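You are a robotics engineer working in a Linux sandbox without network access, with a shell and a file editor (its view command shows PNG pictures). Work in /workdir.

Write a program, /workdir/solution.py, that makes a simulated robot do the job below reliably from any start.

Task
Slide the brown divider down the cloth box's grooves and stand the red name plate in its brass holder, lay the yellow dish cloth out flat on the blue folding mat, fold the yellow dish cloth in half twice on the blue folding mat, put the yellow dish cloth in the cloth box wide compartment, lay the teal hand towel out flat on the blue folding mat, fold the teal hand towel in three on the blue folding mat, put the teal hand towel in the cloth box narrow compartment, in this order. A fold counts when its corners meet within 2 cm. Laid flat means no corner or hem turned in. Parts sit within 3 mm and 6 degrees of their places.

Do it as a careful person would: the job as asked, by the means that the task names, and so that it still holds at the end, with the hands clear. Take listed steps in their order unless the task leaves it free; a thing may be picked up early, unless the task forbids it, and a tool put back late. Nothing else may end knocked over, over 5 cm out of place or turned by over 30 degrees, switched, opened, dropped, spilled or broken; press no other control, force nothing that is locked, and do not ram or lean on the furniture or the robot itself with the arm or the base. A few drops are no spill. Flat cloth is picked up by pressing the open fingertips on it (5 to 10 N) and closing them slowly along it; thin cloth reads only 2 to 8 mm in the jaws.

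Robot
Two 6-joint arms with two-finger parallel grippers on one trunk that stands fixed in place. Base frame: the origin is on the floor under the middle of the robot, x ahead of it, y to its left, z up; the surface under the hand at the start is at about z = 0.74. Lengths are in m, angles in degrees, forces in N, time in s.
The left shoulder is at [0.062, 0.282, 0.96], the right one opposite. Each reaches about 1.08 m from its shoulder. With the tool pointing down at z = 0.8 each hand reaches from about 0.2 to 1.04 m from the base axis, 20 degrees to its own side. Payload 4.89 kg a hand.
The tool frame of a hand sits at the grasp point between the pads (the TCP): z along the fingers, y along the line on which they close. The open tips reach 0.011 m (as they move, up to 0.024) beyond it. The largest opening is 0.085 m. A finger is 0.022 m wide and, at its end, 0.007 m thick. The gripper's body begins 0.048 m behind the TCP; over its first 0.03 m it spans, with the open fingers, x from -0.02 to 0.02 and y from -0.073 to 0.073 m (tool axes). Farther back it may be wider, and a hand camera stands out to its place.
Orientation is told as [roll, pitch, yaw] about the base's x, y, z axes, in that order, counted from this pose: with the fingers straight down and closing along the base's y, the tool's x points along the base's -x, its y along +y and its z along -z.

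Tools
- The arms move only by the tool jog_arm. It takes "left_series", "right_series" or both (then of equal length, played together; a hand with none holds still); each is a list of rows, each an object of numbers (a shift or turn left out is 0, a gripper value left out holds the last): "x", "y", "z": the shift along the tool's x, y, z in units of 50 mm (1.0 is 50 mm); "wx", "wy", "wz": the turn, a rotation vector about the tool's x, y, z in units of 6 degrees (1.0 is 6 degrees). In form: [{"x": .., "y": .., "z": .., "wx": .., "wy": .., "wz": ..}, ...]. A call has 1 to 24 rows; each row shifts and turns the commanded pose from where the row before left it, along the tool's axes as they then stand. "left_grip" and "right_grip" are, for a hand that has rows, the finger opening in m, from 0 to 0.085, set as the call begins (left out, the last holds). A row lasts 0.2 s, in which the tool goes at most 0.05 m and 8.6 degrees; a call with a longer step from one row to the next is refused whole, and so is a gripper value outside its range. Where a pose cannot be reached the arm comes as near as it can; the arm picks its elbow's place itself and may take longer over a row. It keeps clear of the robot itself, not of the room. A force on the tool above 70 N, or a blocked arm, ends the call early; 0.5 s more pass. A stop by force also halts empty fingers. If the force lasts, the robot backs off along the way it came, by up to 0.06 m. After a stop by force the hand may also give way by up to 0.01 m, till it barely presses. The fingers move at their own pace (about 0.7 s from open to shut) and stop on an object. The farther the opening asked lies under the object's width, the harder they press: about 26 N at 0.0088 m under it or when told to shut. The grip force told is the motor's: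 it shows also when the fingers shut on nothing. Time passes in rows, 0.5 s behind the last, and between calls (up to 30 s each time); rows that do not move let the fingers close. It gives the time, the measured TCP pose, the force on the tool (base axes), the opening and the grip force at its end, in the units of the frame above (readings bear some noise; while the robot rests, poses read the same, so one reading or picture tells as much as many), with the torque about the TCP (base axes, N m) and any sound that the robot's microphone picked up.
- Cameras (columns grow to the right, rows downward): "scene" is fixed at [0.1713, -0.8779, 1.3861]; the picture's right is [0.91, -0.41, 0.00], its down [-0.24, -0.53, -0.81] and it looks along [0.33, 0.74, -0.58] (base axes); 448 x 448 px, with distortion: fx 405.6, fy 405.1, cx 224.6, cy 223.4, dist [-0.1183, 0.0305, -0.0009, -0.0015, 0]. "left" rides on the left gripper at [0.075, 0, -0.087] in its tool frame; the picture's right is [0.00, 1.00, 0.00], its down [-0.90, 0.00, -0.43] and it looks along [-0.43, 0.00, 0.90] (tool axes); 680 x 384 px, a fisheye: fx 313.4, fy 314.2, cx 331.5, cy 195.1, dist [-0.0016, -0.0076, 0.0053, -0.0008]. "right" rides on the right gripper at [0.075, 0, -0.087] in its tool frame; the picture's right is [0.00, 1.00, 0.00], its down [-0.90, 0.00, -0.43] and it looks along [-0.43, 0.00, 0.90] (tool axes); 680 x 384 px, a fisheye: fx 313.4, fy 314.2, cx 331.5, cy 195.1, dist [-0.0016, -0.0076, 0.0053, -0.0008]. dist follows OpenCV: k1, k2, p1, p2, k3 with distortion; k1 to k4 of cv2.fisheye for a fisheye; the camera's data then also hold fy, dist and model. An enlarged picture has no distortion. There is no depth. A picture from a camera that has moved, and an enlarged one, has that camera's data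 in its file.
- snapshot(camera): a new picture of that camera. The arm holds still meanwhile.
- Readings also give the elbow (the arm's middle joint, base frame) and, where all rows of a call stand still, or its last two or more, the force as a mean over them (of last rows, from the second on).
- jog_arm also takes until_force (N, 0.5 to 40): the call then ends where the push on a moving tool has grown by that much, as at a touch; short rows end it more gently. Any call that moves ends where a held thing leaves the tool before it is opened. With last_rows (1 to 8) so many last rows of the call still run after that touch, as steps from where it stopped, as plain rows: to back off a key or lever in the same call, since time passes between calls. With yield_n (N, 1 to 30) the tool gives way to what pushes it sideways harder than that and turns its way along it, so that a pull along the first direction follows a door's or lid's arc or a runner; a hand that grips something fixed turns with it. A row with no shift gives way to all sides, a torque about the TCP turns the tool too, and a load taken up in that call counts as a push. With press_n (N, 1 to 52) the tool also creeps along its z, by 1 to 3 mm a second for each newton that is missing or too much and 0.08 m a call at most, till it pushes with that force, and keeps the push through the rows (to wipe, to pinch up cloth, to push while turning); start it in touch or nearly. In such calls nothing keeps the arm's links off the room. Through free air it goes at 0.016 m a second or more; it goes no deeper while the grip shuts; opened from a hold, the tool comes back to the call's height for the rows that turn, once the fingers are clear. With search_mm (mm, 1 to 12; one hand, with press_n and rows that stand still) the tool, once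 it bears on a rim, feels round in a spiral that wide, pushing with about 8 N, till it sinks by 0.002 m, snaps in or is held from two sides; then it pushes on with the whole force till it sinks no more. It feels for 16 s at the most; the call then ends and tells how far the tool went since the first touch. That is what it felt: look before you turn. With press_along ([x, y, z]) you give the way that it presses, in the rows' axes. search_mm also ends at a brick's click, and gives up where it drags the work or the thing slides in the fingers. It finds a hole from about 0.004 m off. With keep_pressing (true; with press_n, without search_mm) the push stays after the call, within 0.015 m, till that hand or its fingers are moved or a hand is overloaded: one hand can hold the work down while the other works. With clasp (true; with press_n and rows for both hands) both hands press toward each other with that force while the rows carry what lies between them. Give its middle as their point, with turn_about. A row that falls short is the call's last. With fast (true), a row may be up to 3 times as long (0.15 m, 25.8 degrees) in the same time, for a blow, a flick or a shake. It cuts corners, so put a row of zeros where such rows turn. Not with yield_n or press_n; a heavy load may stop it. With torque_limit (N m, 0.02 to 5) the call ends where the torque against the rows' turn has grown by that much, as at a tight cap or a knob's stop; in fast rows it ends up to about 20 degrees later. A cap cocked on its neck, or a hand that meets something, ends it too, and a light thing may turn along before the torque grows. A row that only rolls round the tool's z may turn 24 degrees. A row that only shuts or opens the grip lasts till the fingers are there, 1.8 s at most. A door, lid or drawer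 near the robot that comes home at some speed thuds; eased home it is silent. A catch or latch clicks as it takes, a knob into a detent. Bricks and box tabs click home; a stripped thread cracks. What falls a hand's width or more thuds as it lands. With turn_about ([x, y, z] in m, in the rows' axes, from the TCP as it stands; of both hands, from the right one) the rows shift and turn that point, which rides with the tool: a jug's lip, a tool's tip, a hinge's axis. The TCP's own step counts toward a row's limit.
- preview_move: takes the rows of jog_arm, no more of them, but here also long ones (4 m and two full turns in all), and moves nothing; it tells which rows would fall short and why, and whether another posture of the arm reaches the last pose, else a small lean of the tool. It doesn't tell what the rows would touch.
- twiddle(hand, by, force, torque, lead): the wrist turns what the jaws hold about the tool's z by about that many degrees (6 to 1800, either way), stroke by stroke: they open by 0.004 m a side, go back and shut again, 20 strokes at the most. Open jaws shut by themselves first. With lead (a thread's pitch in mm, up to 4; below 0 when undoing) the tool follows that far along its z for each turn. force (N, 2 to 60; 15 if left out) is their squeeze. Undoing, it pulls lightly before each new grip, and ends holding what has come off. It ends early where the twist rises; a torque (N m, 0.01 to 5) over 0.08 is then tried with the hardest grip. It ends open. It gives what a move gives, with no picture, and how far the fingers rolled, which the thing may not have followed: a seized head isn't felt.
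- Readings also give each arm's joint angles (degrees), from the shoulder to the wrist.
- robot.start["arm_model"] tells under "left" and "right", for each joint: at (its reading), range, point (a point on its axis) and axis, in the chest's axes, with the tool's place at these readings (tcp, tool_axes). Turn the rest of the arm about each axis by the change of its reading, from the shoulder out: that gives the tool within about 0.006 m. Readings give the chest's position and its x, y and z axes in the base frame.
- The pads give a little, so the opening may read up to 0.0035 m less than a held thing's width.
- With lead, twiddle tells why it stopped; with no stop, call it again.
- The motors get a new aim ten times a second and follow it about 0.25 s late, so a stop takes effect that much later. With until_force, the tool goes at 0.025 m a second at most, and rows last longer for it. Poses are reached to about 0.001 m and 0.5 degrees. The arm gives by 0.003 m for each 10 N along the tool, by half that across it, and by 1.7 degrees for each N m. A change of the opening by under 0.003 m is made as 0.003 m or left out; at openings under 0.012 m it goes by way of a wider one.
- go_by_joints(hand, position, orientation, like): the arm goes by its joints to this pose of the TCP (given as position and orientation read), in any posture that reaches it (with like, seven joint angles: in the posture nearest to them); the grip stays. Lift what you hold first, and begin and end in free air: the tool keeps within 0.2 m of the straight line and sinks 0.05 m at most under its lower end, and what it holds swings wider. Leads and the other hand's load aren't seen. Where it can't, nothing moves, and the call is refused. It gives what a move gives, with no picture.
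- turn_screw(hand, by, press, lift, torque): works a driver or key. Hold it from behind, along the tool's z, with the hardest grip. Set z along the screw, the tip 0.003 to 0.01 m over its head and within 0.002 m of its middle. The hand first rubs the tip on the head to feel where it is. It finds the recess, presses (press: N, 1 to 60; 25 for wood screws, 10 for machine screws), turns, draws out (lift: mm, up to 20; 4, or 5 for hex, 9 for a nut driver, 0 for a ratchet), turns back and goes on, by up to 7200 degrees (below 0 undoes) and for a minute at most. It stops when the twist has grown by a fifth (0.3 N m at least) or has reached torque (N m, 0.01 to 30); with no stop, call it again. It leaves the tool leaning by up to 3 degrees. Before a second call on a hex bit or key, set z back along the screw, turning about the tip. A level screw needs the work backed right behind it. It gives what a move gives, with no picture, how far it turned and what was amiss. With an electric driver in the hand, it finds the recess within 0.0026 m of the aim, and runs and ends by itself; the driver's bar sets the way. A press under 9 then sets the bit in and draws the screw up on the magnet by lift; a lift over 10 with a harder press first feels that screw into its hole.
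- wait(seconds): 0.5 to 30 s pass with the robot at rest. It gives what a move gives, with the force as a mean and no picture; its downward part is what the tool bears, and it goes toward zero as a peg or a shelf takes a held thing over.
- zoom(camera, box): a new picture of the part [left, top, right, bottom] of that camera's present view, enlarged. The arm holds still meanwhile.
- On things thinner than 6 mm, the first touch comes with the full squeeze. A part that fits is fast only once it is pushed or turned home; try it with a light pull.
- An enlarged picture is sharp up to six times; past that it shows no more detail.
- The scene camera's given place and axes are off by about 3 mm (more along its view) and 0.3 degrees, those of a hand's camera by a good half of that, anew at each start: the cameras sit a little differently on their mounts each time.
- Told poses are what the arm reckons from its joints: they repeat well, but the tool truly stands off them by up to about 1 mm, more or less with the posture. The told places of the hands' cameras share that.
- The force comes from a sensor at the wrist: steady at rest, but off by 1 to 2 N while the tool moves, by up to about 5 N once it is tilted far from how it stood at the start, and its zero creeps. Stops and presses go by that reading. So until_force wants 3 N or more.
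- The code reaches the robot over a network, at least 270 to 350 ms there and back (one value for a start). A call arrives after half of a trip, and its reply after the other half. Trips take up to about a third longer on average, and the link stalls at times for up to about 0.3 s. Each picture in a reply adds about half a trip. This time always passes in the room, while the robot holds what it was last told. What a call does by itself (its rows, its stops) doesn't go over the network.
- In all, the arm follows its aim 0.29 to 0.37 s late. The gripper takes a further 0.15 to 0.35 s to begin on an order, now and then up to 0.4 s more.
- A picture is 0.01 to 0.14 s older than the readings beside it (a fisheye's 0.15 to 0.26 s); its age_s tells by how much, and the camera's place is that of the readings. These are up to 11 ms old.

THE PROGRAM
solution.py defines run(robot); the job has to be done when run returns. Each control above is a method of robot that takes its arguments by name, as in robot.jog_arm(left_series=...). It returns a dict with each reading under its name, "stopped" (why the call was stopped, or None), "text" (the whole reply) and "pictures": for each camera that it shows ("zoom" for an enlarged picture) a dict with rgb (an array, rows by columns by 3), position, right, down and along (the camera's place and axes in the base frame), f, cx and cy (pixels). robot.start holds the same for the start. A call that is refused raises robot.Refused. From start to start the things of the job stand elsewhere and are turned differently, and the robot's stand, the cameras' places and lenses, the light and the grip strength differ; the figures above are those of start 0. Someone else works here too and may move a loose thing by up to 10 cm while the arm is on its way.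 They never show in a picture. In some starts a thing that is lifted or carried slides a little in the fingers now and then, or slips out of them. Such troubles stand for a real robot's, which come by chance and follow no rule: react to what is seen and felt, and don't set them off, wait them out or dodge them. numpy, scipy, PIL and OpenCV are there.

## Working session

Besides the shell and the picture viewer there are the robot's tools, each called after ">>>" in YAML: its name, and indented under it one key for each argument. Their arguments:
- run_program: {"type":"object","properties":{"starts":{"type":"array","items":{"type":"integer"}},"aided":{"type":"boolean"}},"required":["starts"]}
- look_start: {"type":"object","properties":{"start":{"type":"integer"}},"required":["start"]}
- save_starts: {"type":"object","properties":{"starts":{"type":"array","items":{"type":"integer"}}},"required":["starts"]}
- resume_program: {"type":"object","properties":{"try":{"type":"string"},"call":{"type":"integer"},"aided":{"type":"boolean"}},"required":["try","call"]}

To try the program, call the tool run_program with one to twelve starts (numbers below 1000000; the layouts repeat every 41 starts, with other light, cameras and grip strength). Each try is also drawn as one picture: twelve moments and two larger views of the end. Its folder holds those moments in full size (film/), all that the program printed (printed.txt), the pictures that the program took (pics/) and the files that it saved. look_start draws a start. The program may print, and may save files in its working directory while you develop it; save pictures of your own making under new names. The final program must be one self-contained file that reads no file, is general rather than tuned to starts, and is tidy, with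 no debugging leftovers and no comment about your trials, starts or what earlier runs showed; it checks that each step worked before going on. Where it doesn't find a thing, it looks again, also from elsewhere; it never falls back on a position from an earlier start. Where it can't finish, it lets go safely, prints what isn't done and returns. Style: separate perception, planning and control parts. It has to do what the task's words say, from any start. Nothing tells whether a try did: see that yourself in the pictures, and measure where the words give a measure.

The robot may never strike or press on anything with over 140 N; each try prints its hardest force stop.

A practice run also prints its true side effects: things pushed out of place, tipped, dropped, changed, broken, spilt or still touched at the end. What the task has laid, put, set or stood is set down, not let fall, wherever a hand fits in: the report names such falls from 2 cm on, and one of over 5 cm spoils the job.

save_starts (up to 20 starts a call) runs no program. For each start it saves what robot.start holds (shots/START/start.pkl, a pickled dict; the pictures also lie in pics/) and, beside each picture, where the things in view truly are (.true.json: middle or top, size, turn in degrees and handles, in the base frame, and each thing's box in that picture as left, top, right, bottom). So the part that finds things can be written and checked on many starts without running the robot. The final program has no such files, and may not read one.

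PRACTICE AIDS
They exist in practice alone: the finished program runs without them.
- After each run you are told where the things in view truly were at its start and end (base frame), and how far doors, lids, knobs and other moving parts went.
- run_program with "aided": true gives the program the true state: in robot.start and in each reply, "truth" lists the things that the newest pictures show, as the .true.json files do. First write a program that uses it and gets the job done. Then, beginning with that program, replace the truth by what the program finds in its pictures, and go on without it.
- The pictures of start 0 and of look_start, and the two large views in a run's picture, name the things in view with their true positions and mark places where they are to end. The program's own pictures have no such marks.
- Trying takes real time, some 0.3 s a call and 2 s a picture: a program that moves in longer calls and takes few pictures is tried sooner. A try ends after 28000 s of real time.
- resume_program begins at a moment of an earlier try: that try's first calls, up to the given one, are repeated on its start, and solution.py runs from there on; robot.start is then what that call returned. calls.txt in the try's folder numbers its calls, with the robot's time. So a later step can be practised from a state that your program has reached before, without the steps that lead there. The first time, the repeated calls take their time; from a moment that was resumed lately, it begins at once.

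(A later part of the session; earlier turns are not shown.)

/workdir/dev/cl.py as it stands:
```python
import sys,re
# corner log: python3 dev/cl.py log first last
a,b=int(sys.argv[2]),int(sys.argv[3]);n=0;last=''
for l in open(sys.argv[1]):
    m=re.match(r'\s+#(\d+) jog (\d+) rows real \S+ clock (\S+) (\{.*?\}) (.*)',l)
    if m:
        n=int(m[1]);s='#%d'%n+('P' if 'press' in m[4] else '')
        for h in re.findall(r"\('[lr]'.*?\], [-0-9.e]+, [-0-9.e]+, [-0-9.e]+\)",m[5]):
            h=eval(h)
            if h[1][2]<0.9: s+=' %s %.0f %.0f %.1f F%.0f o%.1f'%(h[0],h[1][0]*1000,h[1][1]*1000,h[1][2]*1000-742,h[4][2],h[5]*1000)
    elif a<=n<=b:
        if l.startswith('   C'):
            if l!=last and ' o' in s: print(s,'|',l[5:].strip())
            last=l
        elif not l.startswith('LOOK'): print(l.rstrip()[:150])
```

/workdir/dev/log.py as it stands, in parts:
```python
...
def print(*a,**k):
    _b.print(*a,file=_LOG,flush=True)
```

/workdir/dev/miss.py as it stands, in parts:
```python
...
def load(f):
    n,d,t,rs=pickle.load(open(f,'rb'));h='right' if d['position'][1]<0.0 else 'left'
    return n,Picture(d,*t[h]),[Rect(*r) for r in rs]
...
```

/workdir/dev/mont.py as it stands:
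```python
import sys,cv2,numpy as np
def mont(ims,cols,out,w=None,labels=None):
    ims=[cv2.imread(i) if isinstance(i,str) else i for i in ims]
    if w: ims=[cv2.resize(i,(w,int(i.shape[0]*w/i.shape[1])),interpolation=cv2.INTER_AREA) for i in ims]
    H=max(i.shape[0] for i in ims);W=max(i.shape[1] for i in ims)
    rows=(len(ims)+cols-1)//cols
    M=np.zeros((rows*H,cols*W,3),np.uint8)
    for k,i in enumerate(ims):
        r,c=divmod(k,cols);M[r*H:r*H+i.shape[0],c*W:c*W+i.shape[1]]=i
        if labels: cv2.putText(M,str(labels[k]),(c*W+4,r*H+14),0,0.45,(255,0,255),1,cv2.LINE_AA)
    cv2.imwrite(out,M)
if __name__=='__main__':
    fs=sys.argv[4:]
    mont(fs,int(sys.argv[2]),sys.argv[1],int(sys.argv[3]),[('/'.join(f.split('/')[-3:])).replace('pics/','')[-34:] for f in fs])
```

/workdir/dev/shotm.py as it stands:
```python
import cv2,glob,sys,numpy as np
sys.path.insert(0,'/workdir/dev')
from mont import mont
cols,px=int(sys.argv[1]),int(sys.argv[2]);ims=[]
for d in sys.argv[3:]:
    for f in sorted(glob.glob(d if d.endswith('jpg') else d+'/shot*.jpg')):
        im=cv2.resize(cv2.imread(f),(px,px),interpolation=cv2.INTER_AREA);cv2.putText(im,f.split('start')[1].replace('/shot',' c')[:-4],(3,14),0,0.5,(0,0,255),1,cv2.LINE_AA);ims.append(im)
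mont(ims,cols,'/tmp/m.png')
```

View /tmp/m.png

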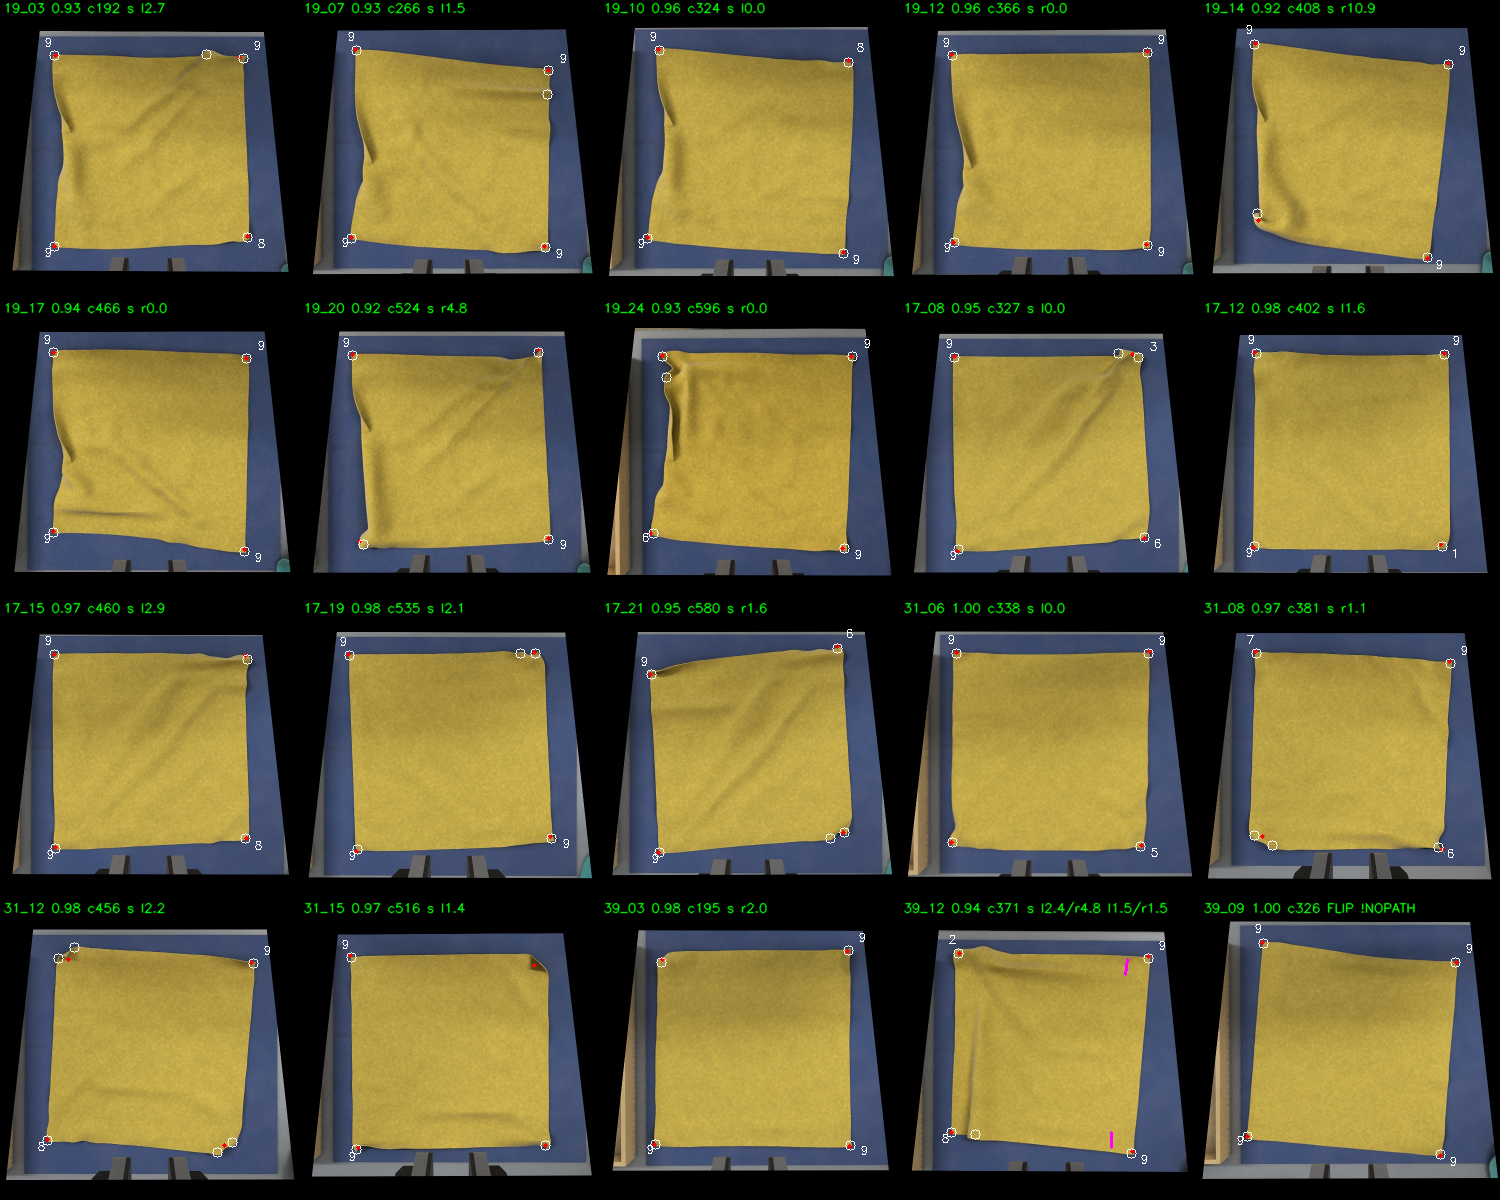

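```bash
cd /workdir && grep -n -i -E "def (stroke|pin|iron|smooth|brush|wipe|sweep|tread|press|rub|nudge|tug|tauten|flatten_)[a-z_]*" -A1 dev/src_v*/*.py dev/t*.py dev/r[0-9].py dev/e[0-9].py | grep -v "^--" | grep -v -E "pinch|press_home|pressing_poses|def smooth\(values" | cut -c1-190 | head -50; for f in dev/t[1-3]*.py; do echo "$f $(head -3 $f | grep '#' | head -1 | cut -c1-120)"; done | grep '#'
```

```text
dev/src_v1/16_cloth.py-34-        return cv2.GaussianBlur(values * inside, (0, 0), sigma) / (cv2.GaussianBlur(inside, (0, 0), sigma) + 1e-4)
dev/src_v1/26_plan_cloth.py:35:def sweep_off(pose, way, length):
dev/src_v1/32_cloth_hands.py-15-        """Press the open fingers down, give the cloth the slack that shutting takes up, and shut them."""
dev/src_v2/11_edges.py:40:def nudged(rect, x, y, turn, growth=0.0):
dev/src_v2/11_edges.py-41-    return Rect(rect.centre + np.array([x, y]) / 1000.0, rect.size * (1.0 + growth / 300.0), rect.yaw + turn / 10.0)
dev/src_v2/16_cloth.py-34-        return cv2.GaussianBlur(values * inside, (0, 0), sigma) / (cv2.GaussianBlur(inside, (0, 0), sigma) + 1e-4)
dev/src_v2/22_plan_parts.py-111-    """Shut fingertips on the part's top edge: near both ends of a long part, on the middle of a short one."""
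dev/src_v2/26_plan_cloth.py:168:def stroke_track(start, end, z):
dev/src_v2/26_plan_cloth.py-169-    """Shut fingertips go from start to end at one height, their broad side ahead."""
dev/src_v2/26_plan_cloth.py:174:def smoothing_tracks(cloth, shape):
dev/src_v2/26_plan_cloth.py-175-    """Strokes that turn out the corners and the hems of a nearly flat cloth, the worst first."""
dev/src_v2/31_part_hands.py-71-    """Push on a part's top edge. Tells how far above the poses it was felt at most."""
dev/src_v2/32_cloth_hands.py-21-        """Press the open fingers on the cloth and shut them, the hands creeping from one pose to the other."""
dev/src_v2/32_cloth_hands.py:80:    def iron(self, starts, *path):
dev/src_v2/32_cloth_hands.py-81-        """Push over what stands in the way of the shut fingertips, and press it flat at the path's end."""
dev/src_v2/42_job_cloth.py:45:    def stroke(self, action, tracks):
dev/src_v2/42_job_cloth.py-46-        """Drag or iron along one or two tracks, at once if the hands have room."""
dev/src_v2/42_job_cloth.py:91:    def smooth(self):
dev/src_v2/42_job_cloth.py-92-        tracks = smoothing_tracks(self.cloth, self.shape)
dev/src_v3/11_edges.py:40:def nudged(rect, x, y, turn, growth=0.0):
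dev/src_v3/11_edges.py-41-    return Rect(rect.centre + np.array([x, y]) / 1000.0, rect.size * (1.0 + growth / 300.0), rect.yaw + turn / 10.0)
dev/src_v3/16_cloth.py-34-        return cv2.GaussianBlur(values * inside, (0, 0), sigma) / (cv2.GaussianBlur(inside, (0, 0), sigma) + 1e-4)
dev/src_v3/22_plan_parts.py-111-    """Shut fingertips on the part's top edge: near both ends of a long part, on the middle of a short one."""
dev/src_v3/26_plan_cloth.py:168:def stroke_track(start, end, z):
dev/src_v3/26_plan_cloth.py-169-    """Shut fingertips go from start to end at one height, their broad side ahead."""
dev/src_v3/26_plan_cloth.py:183:def smoothing_tracks(cloth, shape):
dev/src_v3/26_plan_cloth.py-184-    """Strokes that turn out the corners and the hems of a nearly flat cloth, the worst first."""
dev/src_v3/31_part_hands.py-71-    """Push on a part's top edge. Tells how far above the poses it was felt at most."""
dev/src_v3/32_cloth_hands.py-29-        """Press the open fingers on the cloth and shut them, the hands creeping from one pose to the other."""
dev/src_v3/32_cloth_hands.py:85:    def iron(self, starts, *path):
dev/src_v3/32_cloth_hands.py-86-        """Push over what stands in the way of the shut fingertips, and press it flat at the path's end."""
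dev/src_v3/42_job_cloth.py:24:    def stroke(self, action, tracks):
dev/src_v3/42_job_cloth.py-25-        """Drag or iron along one or two tracks, at once if the hands have room."""
dev/src_v3/42_job_cloth.py:70:    def smooth(self):
dev/src_v3/42_job_cloth.py-71-        tracks = smoothing_tracks(self.cloth, self.shape)
dev/src_v4/11_edges.py:40:def nudged(rect, x, y, turn, growth=0.0):
dev/src_v4/11_edges.py-41-    return Rect(rect.centre + np.array([x, y]) / 1000.0, rect.size * (1.0 + growth / 300.0), rect.yaw + turn / 10.0)
dev/src_v4/16_cloth.py-36-        return cv2.GaussianBlur(values * inside, (0, 0), sigma) / (cv2.GaussianBlur(inside, (0, 0), sigma) + 1e-4)
dev/src_v4/22_plan_parts.py-111-    """Shut fingertips on the part's top edge: near both ends of a long part, on the middle of a short one."""
dev/src_v4/26_plan_cloth.py:193:def smoothing_track(length, crease, way):
dev/src_v4/26_plan_cloth.py-194-    """A stroke that turns a flap out."""
dev/src_v4/31_part_hands.py-71-    """Push on a part's top edge. Tells how far above the poses it was felt at most."""
dev/src_v4/32_cloth_hands.py-38-        """Press the open fingers on the cloth, creep along the path and shut them on its last leg.
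dev/src_v4/32_cloth_hands.py:103:    def iron(self, starts, *path):
dev/src_v4/32_cloth_hands.py-104-        """Push over what stands in the way of the shut fingertips."""
dev/src_v4/42_job_cloth.py:115:    def smooth(self):
dev/src_v4/42_job_cloth.py-116-        """Turn out the corners and hems of a nearly flat cloth."""
dev/src_v5/11_edges.py:40:def nudged(rect, x, y, turn, growth=0.0):
dev/src_v5/11_edges.py-41-    return Rect(rect.centre + np.array([x, y]) / 1000.0, rect.size * (1.0 + growth / 300.0), rect.yaw + turn / 10.0)
dev/src_v5/16_cloth.py-36-        return cv2.GaussianBlur(values * inside, (0, 0), sigma) / (cv2.GaussianBlur(inside, (0, 0), sigma) + 1e-4)
dev/t20.py # rigid parts with one deliberate drop each
```

```bash
cd /workdir && for s in 17 19 31 35 40; do echo "== $s"; awk '/clock/{match($0,/clock [0-9.]+/);c=substr($0,RSTART+6,RLENGTH-6)} /^LOOK/{printf "%s:%d ",$2,c}' runs/075_start$s/log.txt; echo; done; python3 dev/cl.py runs/075_start17/log.txt 435 460 | cut -c1-220
```

```text
== 17
0:173 1:247 2:308 3:369 4:423 5:489 6:558 7:619 8:683 9:708 10:737 11:762 12:835 13:866 14:895 15:959 16:997 17:1020 18:1049 19:1117 20:1148 21:1220 22:1247 23:1277 
== 19
0:180 1:242 2:311 3:375 4:408 5:434 6:457 7:517 8:545 9:569 10:623 11:651 12:708 13:734 14:793 15:819 16:842 17:901 18:927 19:956 20:1025 21:1059 22:1083 23:1109 24:1174 25:1201 26:1236 
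== 31
0:326 1:333 2:386 3:461 4:507 5:573 6:638 7:667 8:730 9:761 10:793 11:827 12:884 13:911 14:948 15:1011 16:1037 17:1101 18:1153 19:1204 20:1258 21:1269 
== 35
0:183 1:258 2:322 3:347 4:403 5:431 6:492 7:540 8:609 9:677 10:741 11:778 12:815 13:838 14:897 15:923 16:951 17:1004 18:1055 19:1105 20:1168 
== 40
0:174 1:228 2:282 3:348 4:417 5:477 6:503 7:556 8:603 9:653 10:664 11:722 12:788 13:849 14:875 15:910 16:965 17:989 
#435P l 801 -12 -1.1 F4 o43.9 r 800 -257 -1.1 F5 o42.9 | 531,-280,2 537,-5,2 816,3,8 812,-276,1
#436P l 797 -11 0.0 F5 o35.9 r 795 -257 -0.8 F5 o36.4 | 531,-280,2 537,-5,2 814,2,11 812,-276,1
#437P l 794 -11 1.0 F7 o24.4 r 790 -259 0.2 F7 o28.1 | 531,-280,2 537,-5,3 805,-3,17 801,-273,2
#438P l 791 -10 1.2 F4 o18.7 r 787 -259 0.7 F6 o17.9 | 531,-280,2 537,-5,3 797,-5,16 794,-273,1
#439P l 785 -9 1.2 F6 o12.7 r 783 -258 1.2 F6 o10.9 | 531,-280,2 538,-3,3 790,4,24 787,-272,1
#440 l 785 -9 1.4 F6 o4.7 r 783 -258 1.3 F6 o2.9 | 531,-280,2 538,-3,3 789,3,25 783,-271,1
NOTE l4.7/r2.9
#444 l 569 -18 4.7 F1 o2.3 r 569 -266 5.0 F2 o2.9 | 817,-288,4 810,-6,1 569,-6,29 570,-280,6
#445 l 569 -18 4.6 F1 o30.4 r 569 -266 4.9 F0 o29.9 | 817,-288,4 810,-6,1 562,-6,22 579,-280,5
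#446 l 554 -18 3.4 F1 o46.3 r 554 -267 3.9 F0 o46.0 | 817,-288,4 810,-6,1 557,-7,22 574,-280,7
#447 l 554 -18 3.4 F1 o29.6 r 554 -267 3.9 F0 o29.9 | 817,-288,4 810,-6,1 544,-1,1 551,-276,16
#448 l 554 -18 3.4 F1 o12.5 r 554 -266 3.9 F0 o13.3 | 817,-288,4 810,-6,1 545,-2,1 552,-277,16
#449 l 554 -18 4.0 F2 o2.3 r 554 -267 3.9 F0 o1.6 | 817,-288,4 810,-6,1 553,-3,1 554,-277,15
NOTE l2.3/r1.6
#450 l 535 -17 15.0 F0 o2.3 r 534 -268 14.7 F-0 o1.6 | 807,-279,4 793,0,1 536,-3,11 530,-278,25
#451 l 534 -17 14.9 F0 o15.1 r 534 -268 14.7 F0 o14.8 | 807,-279,4 793,0,1 525,-1,2 530,-279,19
#452 l 517 -17 26.1 F-1 o15.1 r 516 -267 26.6 F0 o14.8 | 807,-279,4 793,0,1 525,-1,2 523,-281,5
RISE [1, 5, 3, 9] gap [299, 299, 393]
NOTE s
```

```bash
cd /workdir && cat > dev/tr.py <<'EOF'
# transitions between looks, from the logs
import sys,re,ast,glob,pickle
import numpy as np
def looks(p):
    out=[]
    for l in open(p+'/log.txt'):
        if l.startswith('LOOK'):
            m=re.match(r'LOOK (\d+) (\w) call (\d+) area ([\d.]+) len \[(.*?)\] cd \[(.*?)\] sd \[(.*?)\] (.*)',l)
            try: t=ast.literal_eval(m[8])
            except Exception: t=None
            f=lambda s:np.array([float(x) for x in s.split()])
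            out.append(dict(run=p.split('/')[-1].replace('_start',':'),n=int(m[1]),c=m[2],call=int(m[3]),area=float(m[4]),len=f(m[5]),cd=f(m[6]),sd=f(m[7]),t=t,notes=[],file=p+'/look_%02d.pkl'%int(m[1])))
        elif l.startswith('NOTE') and out and 'LOOSE' not in l: out[-1]['notes'].append(l[5:].strip())
    return out
def ordered(t):
    c=np.array(t[0])*1000;c[:,2]-=742;m=c[:,:2].mean(0)
    return c[np.argsort(np.arctan2(*(c[:,:2]-m).T[::-1]))]
def desc(L):
    if not L['t']: return '?'
    c=ordered(L['t']);s={'y':284,'t':245}[L['c']]
    d=[np.linalg.norm(c[k,:2]-c[(k+1)%4,:2])-s for k in range(4)]+[np.linalg.norm(c[k,:2]-c[k+2,:2])-s*2**.5 for k in (0,1)]
    return '%.2f z[%s] d[%s] cd[%s]'%(L['t'][1],' '.join('%2d'%z for z in c[:,2].round()),' '.join('%2d'%-round(x) for x in d),' '.join('%2d'%x for x in L['cd']))
if __name__=='__main__':
    rows=[]
    for p in sorted(sum((glob.glob(a) for a in sys.argv[2:]),[])):
        Ls=looks(p)
        for a,b in zip(Ls,Ls[1:]):
            n=[x for x in a['notes'] if x!='!NOPATH']
            if a['c']!=b['c'] or not n or b['area']<0.88: continue
            kind='S' if n[0]=='s' and len(n)==2 else 'L' if '/' in n[-1] else 'O'
            if kind!=sys.argv[1]: continue
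            if kind=='L':
                r=pickle.load(open(a['file'],'rb'));P=np.array([q[0] for q in r['pinches']]);c=(r['frame'].min(0)+r['frame'].max(0))/2;v=P.mean(0)-c
                hem=('far' if v[0]>0 else 'near') if abs(v[0])>abs(v[1]) else 'side'
                rows.append((hem if a['area']>.66 else 'heap',a['run'],a['n'],'%.2f'%a['area'],' '.join(n[-2:]).replace('l','').replace('r',''),desc(b)))
            else: rows.append((n[-1][1:],a['run'],a['n'],desc(a),'>',desc(b)))
    for r in sorted(rows): print(*r)
EOF
python3 dev/tr.py L 'runs/07[245]*'
```

```text
far 072:1 1 0.82 2.9/2.9 1.6/1.6 1.00 z[ 3 10 15  1] d[-1  3  5 -3  4 -1] cd[ 1  2  3  0]
far 072:48 2 0.83 3.4/2.7 1.5/1.5 1.00 z[ 6 14  1 10] d[ 7 13  3  1  6 11] cd[ 0  7  9  3]
far 074:1 1 0.80 4.0/2.9 1.6/1.9 1.00 z[ 1  5  1  1] d[ 8  1  1  9 15 -2] cd[10  2  6  1]
far 074:1 3 1.00 3.5/3.2 1.6/0.0 1.00 z[ 2 13  1  6] d[ 6  3 -1  0 -1  7] cd[ 0  9  1  4]
far 074:42 1 0.80 2.9/2.9 1.7/1.7 1.00 z[ 4  9 11  1] d[-2  3  2 -3  0  0] cd[ 1  0  3  0]
far 075:17 7 0.86 3.6/8.1 2.1/1.6 0.95 z[ 6  4  1  1] d[-1  9 14 23 16 16] cd[ 2  6  8  3]
far 075:17 11 0.92 2.1/2.9 2.3/1.6 0.98 z[ 1  1 16  3] d[-2  9  3  6  9  2] cd[-1  2  9  3]
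far 075:17 14 0.98 4.7/2.9 2.3/1.6 0.97 z[ 5  4  1  2] d[ 0  5 16  4 12  6] cd[ 5  3  5  2]
far 075:17 18 0.96 3.1/3.9 4.7/1.6 0.98 z[ 1  1 13  9] d[-4 -1 13 11  3 11] cd[ 1  4  6 10]
far 075:17 20 1.01 3.1/2.9 2.3/0.0 0.95 z[15  1 11  4] d[23 11 12  7 36  2] cd[10  0 12  6]
far 075:19 6 0.92 2.7/2.7 0.0/1.5 0.93 z[ 4  1 16 10] d[ 9  0 26  0  2 23] cd[ 4  4  8 -1]
far 075:19 9 0.98 2.0/2.4 0.0/1.5 0.96 z[10  1  1  3] d[ 8 -4  2  6 -1  9] cd[ 0  3  2  7]
far 075:19 11 0.98 3.2/4.8 1.5/1.5 0.96 z[ 3  1 10  6] d[ 8  0  2 -4  2  2] cd[ 1  4  6  2]
far 075:19 13 0.98 1.5/5.3 0.0/1.5 0.92 z[10  1  1  1] d[25 30 -4 -1 -2 39] cd[ 5 13  5  3]
far 075:19 19 0.96 2.4/2.7 4.1/1.5 0.92 z[ 7  3  1  6] d[10  6  6 11  7 16] cd[ 3  8  4  2]
far 075:19 23 0.91 3.2/4.4 1.5/3.2 0.93 z[15  1  8  9] d[22  2  2  6 14  9] cd[-1  5  4  1]
far 075:30 9 0.97 3.6/2.4 2.4/1.2 0.97 z[ 1 10  1 25] d[ 7  2 16 37  2 44] cd[ 5  6  3 21]
far 075:30 11 1.00 2.7/8.0 1.6/2.0 0.98 z[ 1  2  1  5] d[ 3  2 -2 14 13 -1] cd[ 5  1  5  1]
far 075:30 13 1.00 3.6/2.7 1.6/2.0 0.99 z[ 4 12  1 11] d[ 4  7  2 -1 -4 13] cd[-1  8  2  3]
far 075:31 16 1.00 4.3/3.2 1.4/1.1 0.98 z[ 9  1  1  7] d[ 1 -1 -1  6  5 -1] cd[ 2  2  5  0]
far 075:33 16 0.97 11.7/3.5 1.6/2.3 0.98 z[ 1  1  1  3] d[12  8 12 19 33  3] cd[18  4 13  4]
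far 075:33 19 0.99 10.9/4.3 2.0/1.6 0.98 z[ 4 21  6 19] d[16 16  9 15  3 37] cd[-2 18  3  9]
far 075:35 13 0.95 3.1/3.1 1.7/1.7 0.98 z[ 2 14 12  1] d[14  8  8 -4 11  8] cd[ 0  5 11  1]
far 075:36 4 0.97 2.4/3.2 1.6/1.6 0.99 z[ 6  5 22  3] d[-1 15  7 -2 18 -4] cd[ 1  4 11 -1]
far 075:36 12 0.87 2.4/2.4 2.8/2.8 0.99 z[ 1  6  1  1] d[ 1 -1  5  9 -1 11] cd[ 6  2  2  4]
far 075:36 14 0.99 2.8/3.2 1.6/0.0 0.97 z[ 1  8 14  3] d[ 6  6  7  9 21 -2] cd[ 6  2  6  0]
far 075:37 9 0.97 3.2/2.8 1.6/1.6 0.99 z[ 4  1 14  6] d[ 0  4  4  0  6  0] cd[ 1  3  7 -2]
far 075:37 14 0.98 3.2/2.8 6.8/1.6 0.98 z[ 6  1 10 11] d[ 0  2  4  2  4  1] cd[-1  4  5  1]
far 075:38 9 1.02 2.8/2.4 1.5/0.0 0.93 z[ 2 13  1  3] d[22  6 -2  2 21 -1] cd[-2  3  2  0]
far 075:38 11 0.95 3.6/4.1 1.5/2.0 1.00 z[ 2  4  1  7] d[-3 -4 -2  0 -8  1] cd[-1  0  0  0]
far 075:39 5 0.97 2.0/4.1 5.3/0.0 0.97 z[16 13  1  1] d[21  5  4  5 19  5] cd[ 7  9  4  0]
far 075:39 7 1.00 4.4/1.5 1.5/0.0 1.00 z[ 1  1 12  2] d[-2 -5  3  1  3 -5] cd[ 3  5  2  0]
far 075:39 8 1.02 4.8/2.7 0.0/1.5 1.00 z[ 3 10  5  1] d[-2  0  0 -2 -5  3] cd[ 2  1  0  0]
far 075:39 11 1.00 2.7/2.4 1.5/2.4 0.94 z[ 1  1  5  7] d[21 18 -3  7 16 14] cd[ 3  1  1  2]
far 075:39 13 1.01 2.7/2.4 2.0/1.5 1.00 z[ 5  1  4  4] d[-3 -3  2 -2 -1 -3] cd[-1  0  2  2]
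heap 072:0 1 0.58 4.1/3.0 1.9/1.9 0.99 z[ 1  1  1  2] d[ 3 -3 -4  9  8 -5] cd[ 8  2  1 -1]
heap 072:16 0 0.52 2.9/3.2 1.6/1.6 0.99 z[ 4  1  1  7] d[-2  1 -2 -2 -6  3] cd[ 0  3  1  0]
heap 072:21 0 0.44 2.7/3.2 2.0/4.0 0.98 z[ 1  1 17  1] d[ 7  9 13 -1 11  9] cd[ 2  7  6  3]
heap 072:41 1 0.53 3.1/7.5 1.6/2.1 1.00 z[ 1  1  1  4] d[ 5 -1 -2  9  8  0] cd[ 9  3  2 -1]
heap 072:5 2 0.48 2.9/4.1 1.9/1.9 0.94 z[ 2  1  1  1] d[-1  1 15 42  4 38] cd[ 0  6  3 20]
heap 072:63 5 0.64 2.0 7.6/1.6 0.93 z[ 8 13  7 10] d[57  6  1 86 106 17] cd[48  4  2  4]
heap 072:7 1 0.57 1.3/1.9 0.0/1.9 0.90 z[15  1  1  3] d[48 -2 53  9 35 38] cd[ 3  3  2  5]
heap 074:0 1 0.46 8.5 1.5/1.9 1.00 z[ 2  1  2  5] d[ 1 -4 -3  3  1 -3] cd[ 3  3  2 -1]
heap 074:16 0 0.52 2.9/2.4 1.6/1.6 1.00 z[ 3  1  1  1] d[-2  1 -1  2 -6  5] cd[ 0  4  1  1]
heap 074:21 0 0.43 2.7/3.2 2.0/3.5 0.98 z[ 1  7 16  1] d[12  3 10 -2 11  5] cd[ 5  0  6  2]
heap 074:22 0 0.47 4.0/2.8 2.0/1.6 0.92 z[ 1  1  1  1] d[-1 29 10 -2 19  7] cd[ 4  4 14  2]
heap 074:48 2 0.57 2.3/2.3 1.5/1.5 0.98 z[ 6 10  1  6] d[ 1  2 -2  1 -2  4] cd[ 0  7  3  1]
heap 075:19 2 0.43 4.1/2.4 2.7/1.5 0.93 z[11  1  5  1] d[ 5  1 22 14 15 15] cd[ 1  5  7  0]
heap 075:30 1 0.27 2.7/2.4 1.6/1.6 1.00 z[ 1  5  9  1] d[-2  0 -2 -1 -1 -2] cd[ 2 -2 -1  3]
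heap 075:30 6 0.49 3.2/3.6 1.6/1.6 0.91 z[ 3  3  1  8] d[ 5 16 15 25 36  8] cd[ 7  4 10 -1]
heap 075:31 5 0.54 4.3/2.5 2.2/1.4 1.00 z[10  1  1  1] d[ 5  5 -1  1  8 -1] cd[ 3  8  5  1]
heap 075:33 13 0.47 3.1/2.3 3.1/2.0 0.95 z[ 1  8  7 11] d[ 2  3 13 27 12 20] cd[ 1  5  4 13]
heap 075:35 1 0.53 3.7/4.1 1.7/1.7 0.99 z[ 1  1  6  1] d[14 24 -2 -3 -1 25] cd[ 5 18  0  1]
heap 075:36 2 0.44 2.8/3.2 2.4/0.0 0.92 z[ 1  1  3  1] d[ 8 10 12 29  1 43] cd[ 6  2 -1 17]
heap 075:38 3 0.48 2.0/7.1 0.0/0.0 0.96 z[ 3 19  1  7] d[ 8 14 16 -2 20  6] cd[ 4  5  2  5]
heap 075:38 17 0.49 5.6 2.0/2.0 0.98 z[ 6  6  1 19] d[ 0  1  7 14  6  9] cd[ 3  4  6  6]
heap 075:39 18 0.37 2.4/4.4 1.5/3.6 0.94 z[ 1  9  5  1] d[11 17 -1 -3 12  5] cd[ 6 -5  1  3]
heap 075:40 3 0.39 10.4/2.2 4.8/1.5 0.88 z[ 1  4 16  5] d[ 1 47 44 11 58 18] cd[11  1 18  3]
near 072:17 1 0.74 2.3/2.3 4.7/0.0 0.95 z[ 5  7  1  1] d[-1  9 14 -4  9  4] cd[ 3  7  1  1]
near 074:21 2 0.97 2.7/2.7 1.5/1.5 1.00 z[ 5  4  1  1] d[ 0 -3 -1 -2 -2 -2] cd[ 2  1 -1  2]
near 074:22 3 0.97 2.8/4.0 1.6/1.6 1.00 z[ 1  6  1 24] d[-1 -2 11  8 -2 13] cd[ 1  2  0 14]
near 074:7 4 1.00 3.2/2.9 3.5/1.6 1.00 z[ 7  1  4  1] d[ 2  1  7 10 18 -3] cd[12  2  5  3]
near 075:19 16 0.92 2.4/3.6 1.5/0.0 0.94 z[ 9  1  6 10] d[22  3  3  2  0 21] cd[ 7 -8  1  7]
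near 075:31 7 1.00 4.3/3.2 2.2/1.4 0.97 z[ 6  1  7 10] d[12 19  9  0  3 26] cd[ 4 22  6  3]
near 075:31 11 0.97 4.7/2.9 1.4/0.0 0.98 z[14  1  1 12] d[18 24 13 15 45  5] cd[18 -1 20  7]
near 075:31 14 1.00 2.5/2.5 2.9/2.5 0.97 z[ 1 10  4 18] d[ 2  9 20 14  3 29] cd[ 2  2  2 20]
near 075:33 4 0.72 3.1/2.3 2.0/0.0 0.97 z[ 1  1  1  1] d[ 6  9  0  2 -1 13] cd[ 5  6  0  3]
near 075:35 3 0.99 2.4/2.4 1.7/2.0 1.00 z[19  8  9  1] d[14 -4 -2 12 21 -5] cd[18  0 -1  1]
near 075:37 10 1.00 2.8/2.0 4.8/0.4 0.94 z[11 10  1  1] d[ 7 15 16  1 12 16] cd[ 1  4  4 13]
near 075:38 6 0.96 1.5/2.8 0.0/1.5 1.00 z[ 1  7  1  2] d[ 0 -1 -2  2  2 -3] cd[ 5  1  0  3]
near 075:39 2 0.71 2.7/9.5 1.5/2.4 0.98 z[ 1  4  4 14] d[13 -2 -2 13 14  1] cd[15  3  0  1]
near 075:40 12 0.85 4.1/3.0 1.5/0.0 0.99 z[ 1  1  5 21] d[ 4 11 15 15 -2 35] cd[ 3  5 -1 20]
side 072:22 1 0.75 2.4/3.2 1.6/1.6 1.00 z[ 6  1  1  7] d[-2 -2 -1 -1 -3 -1] cd[-1  1  4  1]
side 072:58 1 0.74 5.2/3.1 1.6/1.6 1.00 z[ 5  1  1  8] d[-2 -3 -1  4 -5  3] cd[-1  2  2  3]
side 072:63 1 0.82 4.4/4.4 1.6/1.6 1.00 z[ 6  5  1  8] d[-2  1 -1 -1 -3  1] cd[-1  1  6  0]
side 074:17 1 0.74 3.9/2.9 1.6/1.6 1.00 z[ 5  2  3  7] d[-2 -2 -1 -1 -4 -1] cd[-2  2  2  1]
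side 074:3 2 0.82 3.1/2.8 1.7/1.7 0.98 z[ 1  3  7 16] d[-2  2  8 -1 -2  7] cd[ 2  0 -1  9]
side 074:63 1 0.81 2.4/3.6 1.6/1.6 1.00 z[ 5  1  1  7] d[-3 -2 -1  0 -6  1] cd[-1  1  3 -1]
side 074:7 2 0.73 2.9/3.5 1.6/1.9 0.99 z[ 1 11  4 10] d[ 5 14  2 -2  0 13] cd[ 1 10  3  4]
side 075:17 1 0.75 2.9/2.9 1.6/1.6 0.99 z[ 7  1  1  7] d[-2 -3 -2  0 -3 -2] cd[-2  2  3  0]
side 075:35 9 0.72 2.4/3.1 1.7/7.1 0.95 z[ 2  1  1  9] d[ 7 -1 17  8  6 16] cd[ 4  5  2  5]
side 075:37 2 0.81 2.4/2.8 1.6/1.6 0.97 z[13  3  8  1] d[ 4 -1 -2 -1  3 -3] cd[ 8  0 -1  3]
side 075:37 7 0.68 4.0/4.0 2.0/2.4 0.94 z[15 11  5  1] d[14  3 11 14 13 17] cd[ 4  5  6 14]
side 075:39 12 0.94 2.4/4.8 1.5/1.5 1.00 z[ 7  2 19  1] d[-2  7  3  0  6 -1] cd[-4  2  7  2]
side 075:40 4 0.89 8.9/4.1 1.5/1.5 0.99 z[ 9  1  6  1] d[ 3  1 -2  6  8 -2] cd[12  1 -1  1]
```

```bash
cd /workdir && for a in "30 464 491" "33 301 328" "36 276 303" "31 584 611" "40 286 312"; do set -- $a; echo "== $1"; python3 dev/cl.py runs/075_start$1/log.txt $2 $3 | grep -E "^#" | cut -c1-130 | awk 'NR==3||NR==5||NR==7||NR==8||NR==9||NR==10||NR==14||NR==15||NR==17'; done; python3 dev/shotm.py 6 250 runs/075_start{30,33,36,31,37,38,39,40} 
```

```text
== 30
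#470P l 791 10 0.5 F6 o28.4 | 810,48,6 525,48,4 523,56,5 798,51,4
#472P l 782 11 1.4 F6 o8.8 | 801,43,1 524,48,4 523,56,5 796,47,12
#474 l 701 8 69.5 F0 o2.7 | 712,44,71 525,48,5 523,56,5 699,51,90
#475 l 557 2 9.3 F1 o2.7 | 568,40,13 524,48,5 523,56,6 556,45,29
#476 l 557 2 9.2 F0 o30.0 | 559,44,16 524,48,4 522,56,5 539,44,22
#477 l 542 2 8.1 F0 o46.0 | 556,41,20 524,48,4 522,56,5 535,42,19
#481 l 533 2 18.6 F-0 o2.7 | 547,33,19 524,48,4 522,55,5 529,39,21
#482 l 533 2 18.7 F-0 o15.9 | 537,35,24 524,48,4 522,55,4 525,39,18
== 33
#307P l 744 42 0.6 F6 o28.9 | 767,92,3 483,101,1 483,104,3 761,89,12
#309P l 736 43 1.4 F6 o13.7 | 754,76,23 483,101,1 483,104,3 739,79,21
#311 l 655 46 68.2 F-0 o3.5 | 674,74,83 483,101,1 483,103,3 660,79,89
#312 l 512 50 9.7 F1 o3.5 | 531,80,22 483,102,1 481,103,6 517,80,34
#313 l 512 50 10.5 F0 o29.6 | 519,86,28 483,101,1 481,103,5 491,77,27
#314 l 497 50 8.7 F-0 o45.6 | 510,91,24 483,102,1 481,103,4 482,86,5
#318 l 488 51 18.7 F1 o2.3 | 490,96,32 483,101,1 481,103,3 475,78,1
#319 l 489 51 18.9 F0 o15.6 | 494,100,28 483,101,1 481,103,4 475,79,1
== 36
#282P l 744 -40 0.9 F8 o24.4 | 747,1,34 758,-3,21 479,9,1 486,11,4
#284P l 736 -40 1.5 F5 o12.0 | 725,-13,46 750,-16,31 479,9,1 486,11,4
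#286 l 655 -41 68.4 F-1 o3.6 | 635,-25,108 661,-8,91 479,9,1 486,11,4
#287 l 513 -44 9.1 F1 o3.6 | 489,-27,40 518,-12,32 479,9,1 484,10,5
#288 l 513 -44 9.0 F0 o30.4 | 480,-14,25 513,-10,39 479,9,1 484,10,5
#289 l 498 -44 8.0 F0 o46.4 | 476,-9,10 501,-6,36 479,9,1 484,10,4
#293 l 489 -45 18.4 F1 o2.4 | 482,-2,5 465,-5,32 479,9,1 484,10,5
#294 l 489 -46 18.6 F1 o15.6 | 485,1,5 477,5,30 479,9,1 485,10,3
== 31
#589P l 695 102 0.7 F6 o36.4 | 711,155,5 709,151,1 423,149,4 426,152,4
#591P l 686 104 1.9 F7 o18.7 | 705,155,15 701,149,3 423,149,4 427,152,4
#593 l 681 104 2.3 F6 o6.1 | 699,150,23 697,147,3 423,149,4 427,152,3
#594 l 602 103 69.6 F-0 o4.7 | 614,154,84 616,147,71 423,149,5 427,152,4
#595 l 458 102 9.3 F2 o5.0 | 471,153,24 474,146,11 423,149,2 425,151,2
#596 l 458 102 8.4 F1 o29.9 | 440,153,30 459,148,27 423,149,3 424,151,3
#600 l 444 101 7.0 F0 o2.5 | 431,153,19 445,150,22 423,149,3 424,151,3
#601 l 435 102 19.6 F-0 o2.5 | 424,156,24 438,150,35 423,149,2 424,151,2
#603 l 417 102 31.1 F-1 o15.5 | 421,157,9 432,153,22 423,149,1 424,151,1
== 40
#290P l 799 107 -0.1 F5 o35.9 | 530,159,1 537,160,10 814,157,8 817,159,5
#292P l 791 108 1.1 F7 o18.5 | 530,159,1 537,160,10 812,157,13 815,154,11
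#294 l 786 109 1.6 F6 o6.7 | 530,159,1 537,160,10 806,153,18 809,148,15
#295 l 706 108 69.3 F1 o6.3 | 530,159,1 537,159,10 723,154,84 724,150,82
#296 l 564 108 9.1 F1 o6.3 | 530,159,1 534,158,10 580,153,24 583,150,23
#297 l 563 107 9.1 F0 o29.6 | 530,159,1 534,159,9 544,156,29 549,154,30
#302 l 539 108 19.1 F0 o2.2 | 530,159,1 534,158,10 530,158,24 531,160,27
#303 l 540 109 19.1 F0 o15.5 | 530,159,1 534,160,8 527,159,11 530,161,11
```

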